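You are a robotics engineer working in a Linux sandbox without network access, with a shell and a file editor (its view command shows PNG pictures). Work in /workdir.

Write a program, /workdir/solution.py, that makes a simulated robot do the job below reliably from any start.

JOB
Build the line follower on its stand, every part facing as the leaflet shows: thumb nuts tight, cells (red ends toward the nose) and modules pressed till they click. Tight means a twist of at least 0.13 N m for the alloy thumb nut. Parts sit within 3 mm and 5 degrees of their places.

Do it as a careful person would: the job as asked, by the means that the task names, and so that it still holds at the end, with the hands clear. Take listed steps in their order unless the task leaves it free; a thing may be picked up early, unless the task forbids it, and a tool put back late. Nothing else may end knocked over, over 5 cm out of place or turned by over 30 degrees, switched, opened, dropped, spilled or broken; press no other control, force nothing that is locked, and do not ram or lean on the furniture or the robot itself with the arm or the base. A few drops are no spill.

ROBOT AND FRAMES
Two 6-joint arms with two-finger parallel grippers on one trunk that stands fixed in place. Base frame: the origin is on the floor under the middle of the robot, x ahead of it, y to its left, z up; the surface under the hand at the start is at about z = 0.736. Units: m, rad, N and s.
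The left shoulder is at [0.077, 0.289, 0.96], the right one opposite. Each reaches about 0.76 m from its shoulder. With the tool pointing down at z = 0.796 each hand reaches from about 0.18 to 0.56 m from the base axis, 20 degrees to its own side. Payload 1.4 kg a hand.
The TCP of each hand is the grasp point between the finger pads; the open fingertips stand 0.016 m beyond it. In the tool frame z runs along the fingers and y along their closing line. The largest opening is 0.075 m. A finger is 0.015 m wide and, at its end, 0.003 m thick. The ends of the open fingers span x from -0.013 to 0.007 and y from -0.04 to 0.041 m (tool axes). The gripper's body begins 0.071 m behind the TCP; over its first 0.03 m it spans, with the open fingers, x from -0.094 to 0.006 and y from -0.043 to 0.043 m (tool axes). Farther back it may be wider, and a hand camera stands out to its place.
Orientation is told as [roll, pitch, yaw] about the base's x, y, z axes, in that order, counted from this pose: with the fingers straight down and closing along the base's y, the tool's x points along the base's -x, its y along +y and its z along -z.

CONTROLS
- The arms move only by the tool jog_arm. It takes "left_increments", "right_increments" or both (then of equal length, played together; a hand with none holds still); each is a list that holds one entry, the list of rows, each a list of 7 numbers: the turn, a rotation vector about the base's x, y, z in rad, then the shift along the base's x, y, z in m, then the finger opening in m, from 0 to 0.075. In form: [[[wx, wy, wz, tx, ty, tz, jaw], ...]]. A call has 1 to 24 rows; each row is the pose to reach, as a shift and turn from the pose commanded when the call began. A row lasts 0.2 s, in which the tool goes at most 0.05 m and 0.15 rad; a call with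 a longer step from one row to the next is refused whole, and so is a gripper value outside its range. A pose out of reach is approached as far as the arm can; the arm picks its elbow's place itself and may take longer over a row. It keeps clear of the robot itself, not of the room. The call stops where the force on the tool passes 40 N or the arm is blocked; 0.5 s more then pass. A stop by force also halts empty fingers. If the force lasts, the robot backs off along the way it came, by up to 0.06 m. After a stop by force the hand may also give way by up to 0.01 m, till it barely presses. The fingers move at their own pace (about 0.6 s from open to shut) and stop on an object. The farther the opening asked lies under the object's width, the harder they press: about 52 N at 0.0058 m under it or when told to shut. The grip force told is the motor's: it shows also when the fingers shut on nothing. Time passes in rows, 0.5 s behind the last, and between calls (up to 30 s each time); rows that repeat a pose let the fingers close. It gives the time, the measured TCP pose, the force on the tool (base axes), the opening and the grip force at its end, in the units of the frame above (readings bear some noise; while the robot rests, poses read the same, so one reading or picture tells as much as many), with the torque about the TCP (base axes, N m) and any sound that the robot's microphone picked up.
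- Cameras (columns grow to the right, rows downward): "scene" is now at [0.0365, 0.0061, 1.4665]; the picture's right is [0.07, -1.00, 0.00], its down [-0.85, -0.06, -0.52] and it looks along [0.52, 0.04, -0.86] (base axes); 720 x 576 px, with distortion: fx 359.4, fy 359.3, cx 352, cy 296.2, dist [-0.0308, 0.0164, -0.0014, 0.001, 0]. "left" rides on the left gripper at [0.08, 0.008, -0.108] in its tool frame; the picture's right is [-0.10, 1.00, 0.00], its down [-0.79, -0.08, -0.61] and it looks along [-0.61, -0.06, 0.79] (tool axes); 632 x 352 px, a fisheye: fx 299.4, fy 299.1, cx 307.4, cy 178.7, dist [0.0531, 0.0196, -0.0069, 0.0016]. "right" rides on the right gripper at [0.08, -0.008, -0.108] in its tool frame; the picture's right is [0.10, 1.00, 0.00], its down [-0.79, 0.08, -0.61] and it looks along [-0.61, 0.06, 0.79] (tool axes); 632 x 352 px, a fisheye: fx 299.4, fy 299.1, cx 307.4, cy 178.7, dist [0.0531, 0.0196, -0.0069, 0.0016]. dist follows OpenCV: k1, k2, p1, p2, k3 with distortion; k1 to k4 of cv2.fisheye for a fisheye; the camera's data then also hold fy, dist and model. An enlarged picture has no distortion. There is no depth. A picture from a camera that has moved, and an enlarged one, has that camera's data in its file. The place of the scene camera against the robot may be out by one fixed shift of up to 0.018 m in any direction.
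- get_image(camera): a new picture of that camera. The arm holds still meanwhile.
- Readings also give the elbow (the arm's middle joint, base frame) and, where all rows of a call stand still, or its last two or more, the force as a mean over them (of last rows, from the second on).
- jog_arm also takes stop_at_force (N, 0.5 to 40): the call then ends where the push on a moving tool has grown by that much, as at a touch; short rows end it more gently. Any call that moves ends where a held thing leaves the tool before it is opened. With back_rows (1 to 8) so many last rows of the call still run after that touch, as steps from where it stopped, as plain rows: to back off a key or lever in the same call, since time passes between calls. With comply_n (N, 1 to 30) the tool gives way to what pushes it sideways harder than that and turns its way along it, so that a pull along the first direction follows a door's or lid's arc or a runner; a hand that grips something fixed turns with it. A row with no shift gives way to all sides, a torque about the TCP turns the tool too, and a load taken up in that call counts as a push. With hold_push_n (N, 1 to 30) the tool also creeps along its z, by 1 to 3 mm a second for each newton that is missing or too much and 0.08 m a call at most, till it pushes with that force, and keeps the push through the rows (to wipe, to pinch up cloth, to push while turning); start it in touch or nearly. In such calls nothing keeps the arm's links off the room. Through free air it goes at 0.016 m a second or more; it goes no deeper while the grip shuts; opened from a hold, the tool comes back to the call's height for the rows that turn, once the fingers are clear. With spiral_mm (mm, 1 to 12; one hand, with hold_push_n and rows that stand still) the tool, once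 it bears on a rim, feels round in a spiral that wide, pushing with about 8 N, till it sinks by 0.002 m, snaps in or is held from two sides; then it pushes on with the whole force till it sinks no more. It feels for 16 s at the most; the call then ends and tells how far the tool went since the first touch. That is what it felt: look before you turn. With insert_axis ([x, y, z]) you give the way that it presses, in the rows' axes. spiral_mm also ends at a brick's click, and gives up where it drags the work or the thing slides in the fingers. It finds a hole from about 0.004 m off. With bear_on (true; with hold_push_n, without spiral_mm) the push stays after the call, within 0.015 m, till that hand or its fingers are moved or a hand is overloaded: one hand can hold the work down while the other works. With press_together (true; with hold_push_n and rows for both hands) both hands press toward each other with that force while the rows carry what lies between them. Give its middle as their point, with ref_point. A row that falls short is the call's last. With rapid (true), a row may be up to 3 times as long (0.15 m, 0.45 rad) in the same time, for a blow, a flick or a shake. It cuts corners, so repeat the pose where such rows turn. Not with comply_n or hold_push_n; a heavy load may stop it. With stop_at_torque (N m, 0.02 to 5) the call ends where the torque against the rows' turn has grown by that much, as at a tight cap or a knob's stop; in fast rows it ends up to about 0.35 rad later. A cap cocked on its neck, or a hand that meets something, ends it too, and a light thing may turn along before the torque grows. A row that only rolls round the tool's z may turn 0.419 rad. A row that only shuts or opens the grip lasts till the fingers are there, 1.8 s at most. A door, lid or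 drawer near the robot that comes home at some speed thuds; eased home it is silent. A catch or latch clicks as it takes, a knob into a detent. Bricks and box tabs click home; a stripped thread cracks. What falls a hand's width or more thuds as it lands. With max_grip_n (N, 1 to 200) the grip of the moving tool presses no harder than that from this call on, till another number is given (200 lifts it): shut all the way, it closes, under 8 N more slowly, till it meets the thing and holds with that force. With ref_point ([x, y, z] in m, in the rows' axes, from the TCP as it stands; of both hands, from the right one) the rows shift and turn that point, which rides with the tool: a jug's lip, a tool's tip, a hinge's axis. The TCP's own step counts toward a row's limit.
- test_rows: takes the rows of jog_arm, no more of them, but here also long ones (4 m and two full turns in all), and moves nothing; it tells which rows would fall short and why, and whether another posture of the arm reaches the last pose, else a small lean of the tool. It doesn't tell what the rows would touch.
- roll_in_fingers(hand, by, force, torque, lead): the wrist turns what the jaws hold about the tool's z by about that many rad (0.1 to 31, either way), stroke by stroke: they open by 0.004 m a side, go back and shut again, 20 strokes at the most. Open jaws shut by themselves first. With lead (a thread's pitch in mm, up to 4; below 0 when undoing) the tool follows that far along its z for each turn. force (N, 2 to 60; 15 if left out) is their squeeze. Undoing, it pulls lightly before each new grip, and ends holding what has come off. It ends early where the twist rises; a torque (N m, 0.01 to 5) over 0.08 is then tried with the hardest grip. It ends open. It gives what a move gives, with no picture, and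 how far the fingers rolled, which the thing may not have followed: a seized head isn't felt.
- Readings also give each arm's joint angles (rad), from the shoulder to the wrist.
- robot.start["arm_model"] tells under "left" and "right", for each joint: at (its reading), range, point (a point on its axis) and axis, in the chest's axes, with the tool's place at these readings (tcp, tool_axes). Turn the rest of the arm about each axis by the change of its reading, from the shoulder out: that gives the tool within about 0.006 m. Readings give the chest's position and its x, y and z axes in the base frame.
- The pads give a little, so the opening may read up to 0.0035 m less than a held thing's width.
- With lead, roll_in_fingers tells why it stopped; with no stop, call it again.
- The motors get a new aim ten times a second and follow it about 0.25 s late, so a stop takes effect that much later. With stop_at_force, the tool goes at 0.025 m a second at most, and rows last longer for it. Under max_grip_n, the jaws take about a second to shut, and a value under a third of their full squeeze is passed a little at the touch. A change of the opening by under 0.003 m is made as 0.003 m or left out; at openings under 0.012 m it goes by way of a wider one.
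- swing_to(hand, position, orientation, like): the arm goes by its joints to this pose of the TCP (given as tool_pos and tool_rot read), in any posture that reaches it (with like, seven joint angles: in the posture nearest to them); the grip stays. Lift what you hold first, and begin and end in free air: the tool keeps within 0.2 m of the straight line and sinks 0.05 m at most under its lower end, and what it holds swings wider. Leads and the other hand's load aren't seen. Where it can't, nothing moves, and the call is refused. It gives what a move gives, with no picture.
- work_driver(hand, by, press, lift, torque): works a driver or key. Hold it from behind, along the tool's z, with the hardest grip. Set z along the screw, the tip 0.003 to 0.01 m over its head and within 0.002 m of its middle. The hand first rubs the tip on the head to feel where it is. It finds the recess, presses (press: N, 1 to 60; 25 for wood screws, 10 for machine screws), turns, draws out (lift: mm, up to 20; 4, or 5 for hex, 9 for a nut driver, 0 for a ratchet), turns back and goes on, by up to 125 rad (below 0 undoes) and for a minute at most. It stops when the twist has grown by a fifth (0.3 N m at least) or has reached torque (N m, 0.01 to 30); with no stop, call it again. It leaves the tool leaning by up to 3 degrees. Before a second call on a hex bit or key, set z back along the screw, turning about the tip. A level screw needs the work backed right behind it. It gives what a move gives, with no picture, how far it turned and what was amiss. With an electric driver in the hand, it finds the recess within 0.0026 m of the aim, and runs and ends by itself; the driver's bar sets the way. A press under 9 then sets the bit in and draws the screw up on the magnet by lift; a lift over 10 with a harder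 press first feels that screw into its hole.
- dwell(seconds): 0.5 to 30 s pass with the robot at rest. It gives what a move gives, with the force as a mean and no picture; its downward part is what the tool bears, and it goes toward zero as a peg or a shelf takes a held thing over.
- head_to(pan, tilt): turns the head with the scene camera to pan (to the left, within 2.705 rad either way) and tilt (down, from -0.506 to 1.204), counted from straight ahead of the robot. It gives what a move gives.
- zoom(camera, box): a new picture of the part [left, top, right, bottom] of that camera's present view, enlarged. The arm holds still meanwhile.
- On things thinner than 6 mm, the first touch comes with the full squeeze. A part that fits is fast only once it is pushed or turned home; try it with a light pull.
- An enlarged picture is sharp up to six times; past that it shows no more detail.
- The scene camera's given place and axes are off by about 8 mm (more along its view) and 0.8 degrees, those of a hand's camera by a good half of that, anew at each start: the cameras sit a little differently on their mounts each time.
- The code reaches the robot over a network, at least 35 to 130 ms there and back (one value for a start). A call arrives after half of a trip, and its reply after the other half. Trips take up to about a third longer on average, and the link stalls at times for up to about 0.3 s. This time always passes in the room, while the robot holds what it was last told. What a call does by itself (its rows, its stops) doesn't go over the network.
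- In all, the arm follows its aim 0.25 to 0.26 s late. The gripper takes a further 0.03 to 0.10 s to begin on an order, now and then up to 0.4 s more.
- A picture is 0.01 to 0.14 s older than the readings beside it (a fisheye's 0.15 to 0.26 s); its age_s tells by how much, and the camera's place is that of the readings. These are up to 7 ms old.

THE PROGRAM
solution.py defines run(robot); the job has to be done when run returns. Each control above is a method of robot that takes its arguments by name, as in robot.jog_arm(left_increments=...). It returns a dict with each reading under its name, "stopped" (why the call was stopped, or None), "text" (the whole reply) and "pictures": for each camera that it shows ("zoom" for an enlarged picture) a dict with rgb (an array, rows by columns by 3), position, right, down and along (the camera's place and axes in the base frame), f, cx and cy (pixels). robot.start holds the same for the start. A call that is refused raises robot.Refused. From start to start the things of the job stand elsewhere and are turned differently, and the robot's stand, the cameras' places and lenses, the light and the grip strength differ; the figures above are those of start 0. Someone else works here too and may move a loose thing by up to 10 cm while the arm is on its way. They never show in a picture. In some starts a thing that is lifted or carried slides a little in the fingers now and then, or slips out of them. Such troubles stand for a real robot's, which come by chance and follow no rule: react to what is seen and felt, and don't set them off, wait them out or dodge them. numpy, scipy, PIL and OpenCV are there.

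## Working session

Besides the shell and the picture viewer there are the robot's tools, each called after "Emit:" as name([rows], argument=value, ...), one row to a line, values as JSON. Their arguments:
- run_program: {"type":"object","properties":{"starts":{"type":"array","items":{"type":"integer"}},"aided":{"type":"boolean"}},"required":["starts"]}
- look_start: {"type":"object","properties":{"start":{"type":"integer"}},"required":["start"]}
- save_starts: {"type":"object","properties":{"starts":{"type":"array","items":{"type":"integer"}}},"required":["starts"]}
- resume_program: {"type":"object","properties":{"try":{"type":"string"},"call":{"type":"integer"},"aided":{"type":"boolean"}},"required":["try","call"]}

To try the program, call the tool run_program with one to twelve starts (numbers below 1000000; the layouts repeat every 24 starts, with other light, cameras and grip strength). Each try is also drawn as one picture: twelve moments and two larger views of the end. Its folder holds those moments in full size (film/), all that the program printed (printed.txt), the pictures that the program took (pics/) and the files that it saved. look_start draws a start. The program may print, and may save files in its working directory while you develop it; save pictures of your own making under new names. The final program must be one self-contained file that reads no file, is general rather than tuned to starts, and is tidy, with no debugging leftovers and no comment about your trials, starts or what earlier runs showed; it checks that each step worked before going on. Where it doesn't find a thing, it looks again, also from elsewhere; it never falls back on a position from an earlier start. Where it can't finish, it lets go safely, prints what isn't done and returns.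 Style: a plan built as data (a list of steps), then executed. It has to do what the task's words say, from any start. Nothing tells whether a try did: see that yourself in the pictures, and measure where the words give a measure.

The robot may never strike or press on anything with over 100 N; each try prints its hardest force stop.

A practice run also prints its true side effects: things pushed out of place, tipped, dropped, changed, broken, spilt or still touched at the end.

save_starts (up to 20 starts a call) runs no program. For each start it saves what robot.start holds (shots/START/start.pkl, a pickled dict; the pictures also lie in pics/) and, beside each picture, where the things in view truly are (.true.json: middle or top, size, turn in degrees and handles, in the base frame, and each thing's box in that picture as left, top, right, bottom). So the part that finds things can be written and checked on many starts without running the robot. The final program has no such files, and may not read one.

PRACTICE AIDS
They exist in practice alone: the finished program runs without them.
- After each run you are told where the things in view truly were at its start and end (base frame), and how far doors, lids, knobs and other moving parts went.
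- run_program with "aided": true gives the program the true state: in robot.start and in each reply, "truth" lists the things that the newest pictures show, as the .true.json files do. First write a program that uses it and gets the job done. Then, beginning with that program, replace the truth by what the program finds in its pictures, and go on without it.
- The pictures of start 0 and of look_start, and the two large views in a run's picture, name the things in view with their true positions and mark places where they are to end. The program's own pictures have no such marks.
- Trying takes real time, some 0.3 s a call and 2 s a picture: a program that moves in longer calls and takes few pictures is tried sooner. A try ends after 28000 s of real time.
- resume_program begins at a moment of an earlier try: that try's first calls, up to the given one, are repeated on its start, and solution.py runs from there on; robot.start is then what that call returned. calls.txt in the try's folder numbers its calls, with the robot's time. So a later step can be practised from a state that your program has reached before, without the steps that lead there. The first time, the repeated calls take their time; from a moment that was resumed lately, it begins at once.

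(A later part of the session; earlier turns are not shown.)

View /workdir/pics/m1.png

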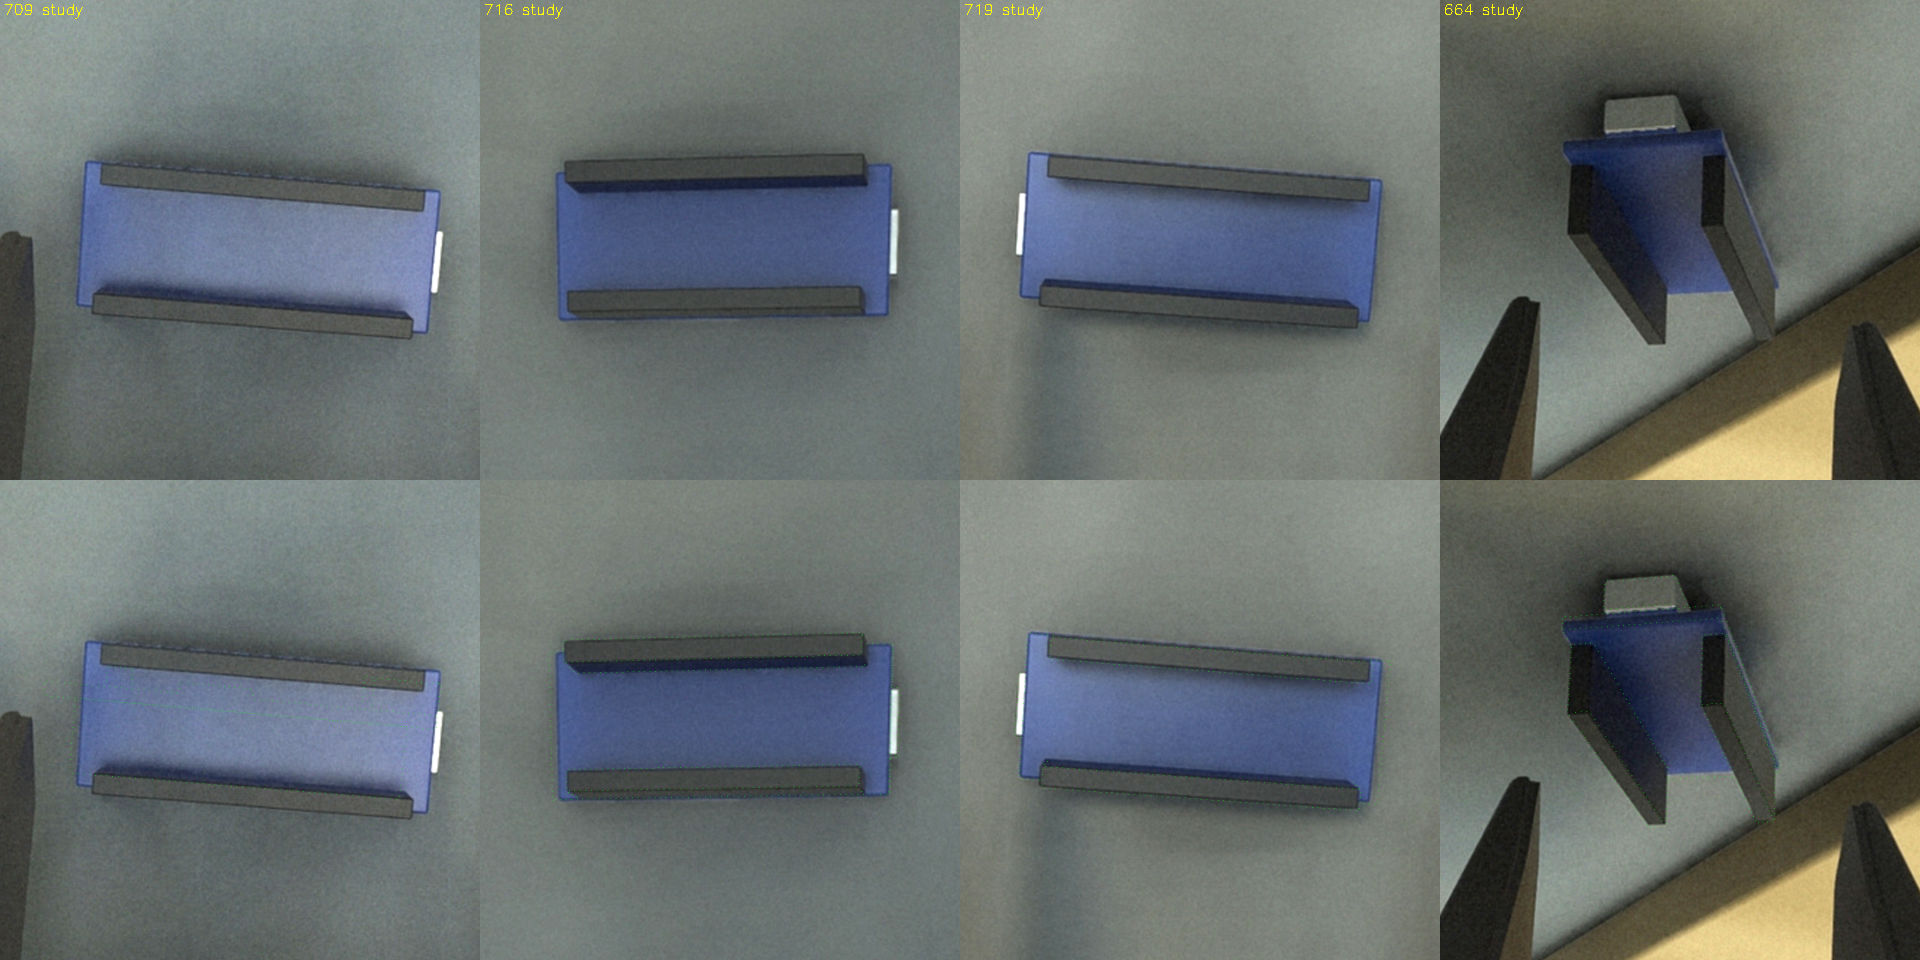

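```bash
cd /workdir/dev; cat src/d_vision.py; cat lib.py; cat harness.py
```

```text
# ----------------------------------------------------------------------------
# Fitting solids to pictures
# ----------------------------------------------------------------------------

TONE_MIX = np.array([[1 / 3, 1 / 3, 1 / 3], [1.1, -1.1, 0], [0.45, 0.45, -0.9]], np.float32)


def tones(light, level):
    """Log brightness and two hues: steps in these do not depend on the light's strength or cast."""
    return 0.5 * np.log(light.astype(np.float32) + np.float32(0.3 * level) ** 2) @ TONE_MIX.T


class View:
    """A distortion-free picture, with its camera's pose in the frame of the board."""

    def __init__(self, picture, pose):
        self.rgb = np.ascontiguousarray(picture["rgb"])
        self.f = float(picture["f"])
        self.centre = np.array([picture["cx"], picture["cy"]], float) - 0.5
        self.size = np.array(self.rgb.shape[1::-1])
        self.pose, self.oriented = pose, False
        self.level = float(self.rgb.mean()) + 5
        self._smooth = {}

    def smooth(self, sigma):
        """The blurred picture in linear light."""
        if sigma not in self._smooth:
            self._smooth[sigma] = cv2.GaussianBlur(self.rgb.astype(np.float32) ** 2, (0, 0), sigma)
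        return self._smooth[sigma]

    def pixels(self, local):
        return self.f * local[..., :2] / np.maximum(local[..., 2:], 1e-4) + self.centre

    def project(self, points):
        return self.pixels(apply(inverse(self.pose), points))

    def rays(self, pixels):
        return np.c_[(pixels - self.centre) / self.f, np.ones(len(pixels))]

    def on_level(self, pixels, height):
        """Where the rays through these pixels meet a level plane."""
        rays = self.rays(np.atleast_2d(pixels)) @ self.pose[:3, :3].T
        reach = (height - self.pose[2, 3]) / np.minimum(rays[:, 2], -1e-3)
        return self.pose[:3, 3] + rays * reach[:, None]

    def inside(self, pixels, border=0):
        return np.all((pixels >= border) & (pixels <= self.size - 1 - border), axis=-1)


def shifted(bodies, T):
    return [(solid, T @ pose) for solid, pose in bodies]


def trace(view, bodies, pixels):
    """Depth, expected colour, index and shininess of the nearest of the (solid, pose) bodies at these pixels."""
    rays = view.rays(pixels)
    depth = np.full(len(rays), 9.0)
    colour = np.tile(np.array(COLOURS["table"], float), (len(rays), 1))
    rise, shiny, owner = np.ones(len(rays)), np.zeros(len(rays), bool), np.full(len(rays), -1)
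    if not len(rays):
        return depth, colour, owner, shiny
    u, v = pixels.T.copy()
    for index, (solid, pose) in enumerate(bodies):
        to_camera = inverse(view.pose) @ pose
        local = apply(to_camera, solid.corners)
        starts = solid.corner_at[:-1]
        at = view.pixels(local)
        low, high = np.minimum.reduceat(at, starts), np.maximum.reduceat(at, starts)
        shown = (np.maximum.reduceat(local[:, 2], starts) > 0) & np.all(
            (high >= pixels.min(0)) & (low <= pixels.max(0)), axis=1)
        normals = solid.planes[:, :3] @ to_camera[:3, :3].T
        offsets = solid.planes[:, 3] + normals @ to_camera[:3, 3]
        upward = solid.planes[:, :3] @ pose[2, :3]
        for k in np.flatnonzero(shown):
            near = np.flatnonzero((u >= low[k, 0]) & (u <= high[k, 0]) & (v >= low[k, 1]) & (v <= high[k, 1]))
            if not len(near):
                continue
            faces = slice(solid.plane_at[k], solid.plane_at[k + 1])
            slope = normals[faces] @ rays[near].T + 1e-12
            reach = offsets[faces, None] / slope
            entries = np.where(slope < 0, reach, -np.inf)
            entry = entries.max(0)
            hit = (entry < np.where(slope > 0, reach, np.inf).min(0)) & (entry > 0) & (entry < depth[near])
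            face = entries[:, hit].argmax(0) + faces.start
            near = near[hit]
            depth[near], owner[near] = entry[hit], index
            colour[near], rise[near], shiny[near] = solid.face_colour[face], upward[face], solid.face_shiny[face]
    shade = 0.58 + 0.42 * np.clip(rise, -0.4, 1)
    mirror = shiny & (rise < 0.3)
    if mirror.any():
        spot = apply(view.pose, rays[mirror] * depth[mirror, None])
        on_board = over_board(spot)[:, None]
        colour[mirror] = np.where(on_board, COLOURS["wood"], COLOURS["table"])
        shade[mirror] = 0.72
    return depth, colour * shade[:, None], owner, shiny


@dataclass
class Outline:
    """Points on the edges that a camera should see, with the step of tone expected across each.

    Bare metal mirrors what is round it: any step will do there, and its place is blurred by some pixels.
    """
    points: np.ndarray
    pixels: np.ndarray
    normals: np.ndarray
    steps: np.ndarray
    weights: np.ndarray
    blurs: np.ndarray


def outline(view, bodies, others, spacing):
    rows = []
    for index, (solid, pose) in enumerate(bodies):
        to_camera = inverse(view.pose) @ pose
        local = apply(to_camera, solid.corners)
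        front = solid.planes[:, :3] @ inverse(to_camera)[:3, 3] > solid.planes[:, 3]
        a, b, left, right, soft = solid.edges.T
        keep = np.where(soft, front[left] != front[right], front[left] | front[right])
        a, b = a[keep], b[keep]
        start, along = local[a], local[b] - local[a]
        first, last = np.zeros(len(a)), np.ones(len(a))
        lo, hi = -view.centre / view.f, (view.size - view.centre) / view.f
        for bound in ([1, 0, -lo[0]], [-1, 0, hi[0]], [0, 1, -lo[1]], [0, -1, hi[1]]):
            value, slope = start @ bound, along @ bound + 1e-15
            first = np.where(slope > 0, np.maximum(first, -value / slope), first)
            last = np.where(slope < 0, np.minimum(last, -value / slope), last)
        line = view.pixels(start + last[:, None] * along) - view.pixels(start + first[:, None] * along)
        length = np.linalg.norm(line, axis=1) * (last > first)
        count = np.where(length > 0.25 * spacing, np.ceil(length / spacing), 0).astype(int)
        edge = np.repeat(np.arange(len(a)), count)
        place = (np.arange(len(edge)) - (np.cumsum(count) - count)[edge] + 0.5) / count[edge]
        share = first[edge] + place * (last - first)[edge]
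        rows.append(np.c_[start[edge] + share[:, None] * along[edge],
                          line[edge, ::-1] * [-1, 1] / length[edge, None],
                          length[edge] / count[edge] / spacing, np.full(len(edge), index)])
    rows = np.vstack(rows)
    pixels, normals, z = view.pixels(rows[:, :3]), rows[:, 3:5], rows[:, 2]
    probes = np.vstack([pixels + offset * normals for offset in (-1.0, 1.0, -3.5, 3.5)])
    depth, colour, owner, shiny = (x.reshape(4, len(rows), *x.shape[1:]) for x in trace(view, bodies + others, probes))
    slack = 0.4 * MM + 6 * z / view.f
    own = (np.abs(depth[:2] - z) < slack) & (owner[:2] == rows[:, 6])
    tone = tones(colour ** 2, 110)
    steps = tone[1] - tone[0]
    size = np.linalg.norm(steps, axis=1)
    rival = np.maximum(*(np.sum(beside * steps, axis=1) for beside in (tone[0] - tone[2], tone[3] - tone[1])))
    metal = np.any(shiny[:2] & own, axis=0)
    keep = (own.any(0) & np.all(depth[:2] > z - slack, axis=0) & view.inside(pixels, 4)
            & np.where(metal, size > 0.01, (size > 0.1) & (rival < 0.8 * size ** 2)))
    crease = own.all(0) & (np.ptp(colour[0] / colour[1], axis=1) < 0.01)
    weights = rows[:, 5] * np.where(metal, 0.7, np.clip(size / 0.5, 0.3, 1)) * np.where(crease, 0.6, 1)
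    return Outline(*(x[keep] for x in (apply(view.pose, rows[:, :3]), pixels, normals, steps, weights,
                                       metal * 0.35 * MM * view.f / z)))


def edges_near(view, line, reach):
    """For each outline point the best few edges across it: their offsets (px) and their likeness."""
    stride = max(1, int(reach // 7))
    offsets = np.arange(-int(reach / stride) - 2, int(reach / stride) + 3) * float(stride)
    image = view.smooth(0.8 * stride)
    across = line.pixels[:, None] + offsets[None, :, None] * line.normals[:, None]
    along = 1.5 * stride * line.normals[:, None, ::-1] * [1, -1]
    profile = sum(cv2.remap(image, (across + k * along).astype(np.float32), None, cv2.INTER_LINEAR,
                            borderMode=cv2.BORDER_REPLICATE) for k in (-1, 0, 1)) / 3
    slope = profile[:, 2:] - profile[:, :-2]
    level = 2 * (profile[:, 2:-2] + np.float32(0.3 * view.level) ** 2)
    size = np.linalg.norm(line.steps, axis=1)[:, None]
    rises = [part / level @ TONE_MIX.T for part in (slope[:, :-2], slope[:, 1:-1], slope[:, 2:])]
    steepness, metal = np.linalg.norm(rises[1], axis=2) + 1e-9, line.blurs[:, None] > 0
    toward = np.where(metal[..., None], rises[1] / steepness[..., None], (line.steps / size)[:, None])
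    left, mid, right = (np.sum(rise * toward, axis=2) for rise in rises)
    against = np.where(metal, 0.02, np.sqrt(np.maximum(steepness ** 2 - mid ** 2, 0)))
    likeness = np.clip((mid - 0.5 * against - 0.015) / np.where(metal, 0.06, 0.05 + 0.25 * np.minimum(size, 1)), 0, 1)
    likeness *= (mid >= left) & (mid > right)
    places = offsets[2:-2] + stride * 0.5 * (left - right) / np.minimum(left - 2 * mid + right, -1e-9)
    best = np.argsort(-likeness * (1 + 0.05 * mid), axis=1)[:, :4]
    return np.clip(np.take_along_axis(places, best, 1), -99, 99), np.take_along_axis(likeness, best, 1)


def sensitivity(view, points, normals, pivot):
    """How outline points move along their normals (px) with a twist of their body about a pivot."""
    local = apply(inverse(view.pose), points)
    gradient = np.c_[normals, -np.sum(normals * local[:, :2], axis=1) / local[:, 2]] * (view.f / local[:, 2:])
    gradient = gradient @ view.pose[:3, :3].T
    return np.c_[np.cross(points - pivot, gradient), gradient]


def pick_edges(offsets, likeness, travelled, widths):
    misses = offsets - travelled[:, None]
    worth = likeness / (1 + (misses / widths[:, None]) ** 2) ** 2
    best = worth.argmax(1)[:, None]
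    return np.take_along_axis(misses, best, 1)[:, 0], np.take_along_axis(worth, best, 1)[:, 0]


@dataclass
class Fit:
    motion: np.ndarray
    certainty: np.ndarray
    match: float
    support: float

    @property
    def worth(self):
        """The length of outline that was found, less a share of what was not."""
        return self.support * (1.4 - 0.4 / max(self.match, 0.05))


def fit_edges(views, bodies, others, pivot, prior, reaches=(12, 5, 3), start=None, spacing=6):
    """The rigid motion of the bodies that lays their edges on those of the pictures.

    The prior is the inverse covariance of that motion as a twist about the pivot.
    """
    total = np.eye(4) if start is None else start
    result = Fit(total, prior, 0.0, 0.0)
    for reach in reaches:
        placed = shifted(bodies, total)
        seen = []
        for view in views:
            line = outline(view, placed, others, spacing * (1.5 if reach > 8 else 1))
            if len(line.points):
                seen.append((view, line, *edges_near(view, line, reach), apply(inverse(total), line.points)))
        if not seen:
            break
        for width in np.geomspace(0.7 * reach, max(0.2 * reach, 0.9), 5):
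            normal, pull, found, expected = prior.copy(), -prior @ twist_of(total, pivot), 0.0, 0.0
            here = apply(total, pivot)
            for view, line, offsets, likeness, original in seen:
                points = apply(total, original)
                travelled = np.sum((view.project(points) - line.pixels) * line.normals, axis=1)
                widths = np.hypot(width, line.blurs)
                misses, worth = pick_edges(offsets, likeness, travelled, widths)
                rows = sensitivity(view, points, line.normals, here)
                weights = line.weights * worth / np.maximum(widths, 1.0) ** 2
                normal += rows.T @ (rows * weights[:, None])
                pull += rows.T @ (weights * misses)
                worth = pick_edges(offsets, likeness, travelled, np.hypot(2.5, line.blurs))[1]
                found += line.weights @ np.minimum(1.5 * worth, 1)
                expected += line.weights.sum()
            total = motion(np.linalg.solve(normal, pull), here) @ total
            result = Fit(total, normal, found / expected, found)
    return result


def slopes(image):
    """Softly clipped gradients of a picture of tones, six channels."""
    both = np.dstack([cv2.Sobel(image, cv2.CV_32F, 1, 0), cv2.Sobel(image, cv2.CV_32F, 0, 1)]) / 4
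    return both / (np.sqrt(np.sum(both ** 2, axis=2, keepdims=True)) + 0.12)


def search_shift(view, bodies, others, reach, rolls=(0.0,), scale=4, count=1):
    """The best few turns of the scene about the camera that lay an outline on the picture."""
    line = outline(view, bodies, others, 1.5 * scale)
    if not len(line.points):
        return []
    small = cv2.resize(view.smooth(0.4 * scale), None, fx=1 / scale, fy=1 / scale, interpolation=cv2.INTER_AREA)
    margin = int(reach / scale) + 1
    field_ = np.pad(slopes(tones(small, view.level)), ((margin + 20,) * 2, (margin + 20,) * 2, (0, 0)))
    middle = np.average(line.pixels, axis=0, weights=line.weights)
    steps = line.steps * (line.weights / np.linalg.norm(line.steps, axis=1))[:, None]
    found = []
    for roll in rolls:
        spin = rot_z(roll)[:2, :2]
        at = np.round(((line.pixels - middle) @ spin.T + middle + 0.5) / scale - 0.5).astype(int)
        at = np.clip(at, -20, np.array(small.shape[1::-1]) + 19)
        normals = line.normals @ spin.T
        low, size = at.min(0), np.ptp(at, axis=0) + 1
        stencil = np.zeros((size[1], size[0], 6), np.float32)
        np.add.at(stencil, (at[:, 1] - low[1], at[:, 0] - low[0]),
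                  np.c_[steps * normals[:, :1], steps * normals[:, 1:]])
        window = field_[low[1] + 20:low[1] + 20 + size[1] + 2 * margin, low[0] + 20:low[0] + 20 + size[0] + 2 * margin]
        score = sum(cv2.matchTemplate(np.ascontiguousarray(window[..., k:k + 3]),
                                      np.ascontiguousarray(stencil[..., k:k + 3]), cv2.TM_CCORR) for k in (0, 3))
        peaks = np.argwhere(score == cv2.dilate(score, np.ones((5, 5))))
        for row, column in peaks[np.argsort(-score[tuple(peaks.T)])[:count]]:
            old, new = view.rays(np.array([middle, middle + scale * (np.array([column, row]) - margin)]))
            turn = frame(rot_between(old, new) @ rot(unit(old) * roll))
            found.append((score[row, column] / line.weights.sum(), view.pose @ turn @ inverse(view.pose)))
    return sorted(found, key=lambda item: -item[0])[:count]


import glob,json,pickle,time,sys,os
for _f in sorted(glob.glob('/workdir/dev/src/*.py')): exec(compile(open(_f).read(),_f,'exec'))
from mont import mont
np.set_printoptions(precision=3,suppress=True,linewidth=200)
def load(f):
    p=json.load(open(f+'.json'));p['rgb']=cv2.imread(f+'.png')[:,:,::-1].copy();return p
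def campose(p):
    U,_,V=np.linalg.svd(np.c_[p['right'],p['down'],p['along']]);return frame(U@V,p['position'])
def overlay(view,bodies,others=(),scale=2,crop=None,gain=None,spacing=3,col=(0,255,0)):
    line=outline(view,list(bodies),list(others),spacing)
    gain=gain or 130/view.level
    im=cv2.resize(np.clip(view.rgb[:,:,::-1]*gain,0,255).astype('u1'),None,fx=scale,fy=scale,interpolation=cv2.INTER_CUBIC)
    for u in np.round((line.pixels+.5)*scale-.5).astype(int): im[u[1],u[0]]=col; im[u[1],min(u[0]+1,im.shape[1]-1)]=col
    if crop is True and len(line.pixels):
        c=(line.pixels.min(0)+line.pixels.max(0))/2*scale;h=(np.ptp(line.pixels,axis=0).max()/2+12)*scale
        im=cv2.getRectSubPix(im,(int(2*h),int(2*h)),(float(int(c[0]))+.5,float(int(c[1]))+.5))
    elif crop not in (None,True): im=im[int(crop[1]*scale):int(crop[3]*scale),int(crop[0]*scale):int(crop[2]*scale)]
    return im
def render(view,bodies,step=1):
    u,v=np.meshgrid(np.arange(0,view.size[0],step),np.arange(0,view.size[1],step))
    d,c,o,_=trace(view,bodies,np.c_[u.ravel(),v.ravel()].astype(float))
    return c.reshape(*u.shape,3)[:,:,::-1].astype('u1')
def say(*a,**k):
    if os.environ.get('SAY'): print(*a)
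def snap(*a,**k): pass
def fmt(d): return np.r_[d[:3] / DEG, d[3:] / MM]
exec(open('/workdir/dev/pk.py').read())
def keep(*a): pass
def checkpoint(*a): pass
IDLE_FRICTION = np.array([4.5, 6, 5, 8, 10, 10]) * 1e-3; LOAD_FRICTION=.14; SAG=np.full(6,.035)
def folder(run): return glob.glob(f'/workdir/runs/{run}' + ('' if '_' in run else '_*'))[0]
def stored(run,call):
    shop,hand,p=loads(open(f'{folder(run)}/v{call:04d}.pkl','rb'));p['rgb']=cv2.imdecode(p['rgb'],1)[:,:,::-1].copy();return shop,hand,p
def replay(run,call):
    shop,hand,p=stored(run,call);shop.ground=Terrain(shop.fixtures+shop.room)
    class R:
        n=call
        def zoom(s,**k): s.n+=1;return dict(text='',pictures=dict(zoom=stored(run,s.n-1)[2]))
    hand.robot=R();hand.rested=True;return shop,hand

# ---- dev harness ----
import pickle, time, traceback, base64, zlib
np.set_printoptions(precision=2, suppress=True, linewidth=200)
KINDS = {'drive unit': 'drive unit', 'clamp bar': 'clamp bar', 'upper deck': 'deck', 'lithium cell': 'cell', 'line sensor': 'line sensor',
         'alloy thumb nut': 'thumb nut', 'controller board': 'controller', 'driver module': 'driver', 'buzzer module': 'buzzer', 'range sensor': 'range sensor', 'robot chassis': 'chassis', 'robot board': 'chassis'}
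class Rec:
    def __init__(s, robot):
        s.robot = robot; s.start = robot.start; s.Refused = robot.Refused; s.log = []; s.truth = robot.start.get('truth', []); s.calls = 0; s.npic = 0; s.t = 0; s.add('start', {}, robot.start)
    def add(s, n, k, r):
        e = {a: b for a, b in r.items() if a != 'pictures'}
        e['pictures'] = {c: {a: b for a, b in p.items() if a != 'rgb'} for c, p in r.get('pictures', {}).items()}
        s.log.append((n, k, e, time.time())); s.t = r.get('time', s.t)
        if r.get('truth'): s.truth = r['truth']
    def __getattr__(s, n):
        if n.startswith('__'): raise AttributeError(n)
        def f(**k):
            r = getattr(s.robot, n)(**k); s.calls += 1; s.add(n, k, r)
            return r
        return f
LOG = open('log.txt', 'w'); SHOTS = []
def say(*a, show=False):
    line = ' '.join(str(np.round(x, 2)) if isinstance(x, (float, np.ndarray, np.floating)) else str(x) for x in a)
    LOG.write(f'[{REC.calls} {REC.t:.0f}s] ' + line + '\n'); LOG.flush()
    if show: print(line)
def fmt(d): return np.r_[d[:3] / DEG, d[3:] / MM]
def true_board(truth):
    dk = [x for x in truth if x['name'] == 'upper deck'][0]; bar = [x for x in truth if x['name'] == 'clamp bar'][0]
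    a = np.array(dk['centre']); v = a - bar['centre']; R = rot_z(np.arctan2(v[1], v[0]) - np.radians(7.28)); return frame(R, a - R @ [.2712, .065, .0165])
def snap(tag, view, bodies, others=()):
    with open('snaps.pkl', 'ab') as f: f.write(dumps((REC.calls, tag, view.pose, list(bodies), list(others))))
def keep(hand, reply):
    p = dict(reply['pictures']['zoom']); p['rgb'] = cv2.imencode('.jpg', np.ascontiguousarray(p['rgb'][:, :, ::-1]), [1, 96, cv2.IMWRITE_JPEG_SAMPLING_FACTOR, cv2.IMWRITE_JPEG_SAMPLING_FACTOR_444])[1]
    open(f'v{REC.calls:04d}.pkl', 'wb').write(dumps((SHOP, hand, p)))
def dumps(state):
    import io
    class P(pickle.Pickler):
        def persistent_id(s, o):
            if o is REC: return 'robot'
            if isinstance(o, Terrain): return 'terrain'
            if isinstance(o, Solid):
                for k, v in dict(SOLIDS, CHASSIS=CHASSIS, BENCH=BENCH, WALLS=WALLS, PLINTH=PLINTH).items():
                    if o is v: return k
                return float(2 * (abs(o.corners[0, 1]) - FINGER[0][3] * MM))
    f = io.BytesIO(); P(f).dump(state); return f.getvalue()
def loads(f):
    class U(pickle.Unpickler):
        def persistent_load(s, k): return gripper(k) if isinstance(k, float) else globals().get('REC') if k == 'robot' else None if k == 'terrain' else SOLIDS.get(k) or globals()[k]
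        def find_class(s, m, n): return globals()[n] if n in globals() and isinstance(globals()[n], type) and not m.startswith('numpy') else super().find_class(m, n)
    return U(f).load()
def checkpoint(name, state): open(f'cp_{REC.calls:04d}_{name}.pkl', 'wb').write(dumps(state))
def restore(blob):
    import io
    shop = loads(io.BytesIO(zlib.decompress(base64.b64decode(blob)))); shop.ground = Terrain(shop.fixtures + shop.room); globals()['SHOP'] = shop
    return shop
def run(robot):
    global REC
    REC = Rec(robot); REC.calls = FIRST_CALL
    import sys, types
    me = sys.modules.setdefault(__name__, types.ModuleType(__name__))
    for k, v in list(globals().items()):
        if isinstance(v, type) and not hasattr(me, k): setattr(me, k, v)
    t0 = time.time()
    try: experiment(REC)
    except Exception: print(traceback.format_exc()[-1200:]); LOG.write(traceback.format_exc())
    print('calls', REC.calls, 'sim', round(REC.t), 'real', round(time.time() - t0))
    pickle.dump(REC.log, open('log.pkl', 'wb')); LOG.close()
```

```bash
cd /workdir/dev; ./C 066_start13 170 681 688 695 703 && echo ok; ./L 066_start13 200 | awk '/^\[662 /,/^\[668 /'
```

```text
ok
[662 1296s] at grip [-2.02 -0.75 0.09 1.58 -6.62 -3.5]
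[663 1297s] nudge [0. -7.96 0. -17.23 -17.34 9.31] [0. -9.53 -3.28 -22.57 -16.12 13.65] 
[664 1298s] nudge [0. 3.41 0. 8.79 0. 0.] [0. 7.84 1.76 -1.38 0.01 0.] 
[665 1300s] nudge [0. -5.08 0. 7.66 0. -2.57] [0. -1.44 -1.21 9.65 0.26 -0.89] 
[666 1301s] nudge [0. -3.16 0. 0. 0. 0.] [0. -8.37 0.25 -0.66 0. -0.47] 
[666 1301s] settled [0.21 -0.14 -0.17 0.4 0.99 2.49] [-0.21 4.07 -2.15]
[667 1302s] gripped 0.0 of 38.0 40.4
[667 1302s] TROUBLE the fingers have missed the controller
[668 1304s] start controller 23.37 right width 38.0 54.0 skew 0.0 along [0.49 0.12 -0.86] tip [-5.48 0. 4.17] 145
```

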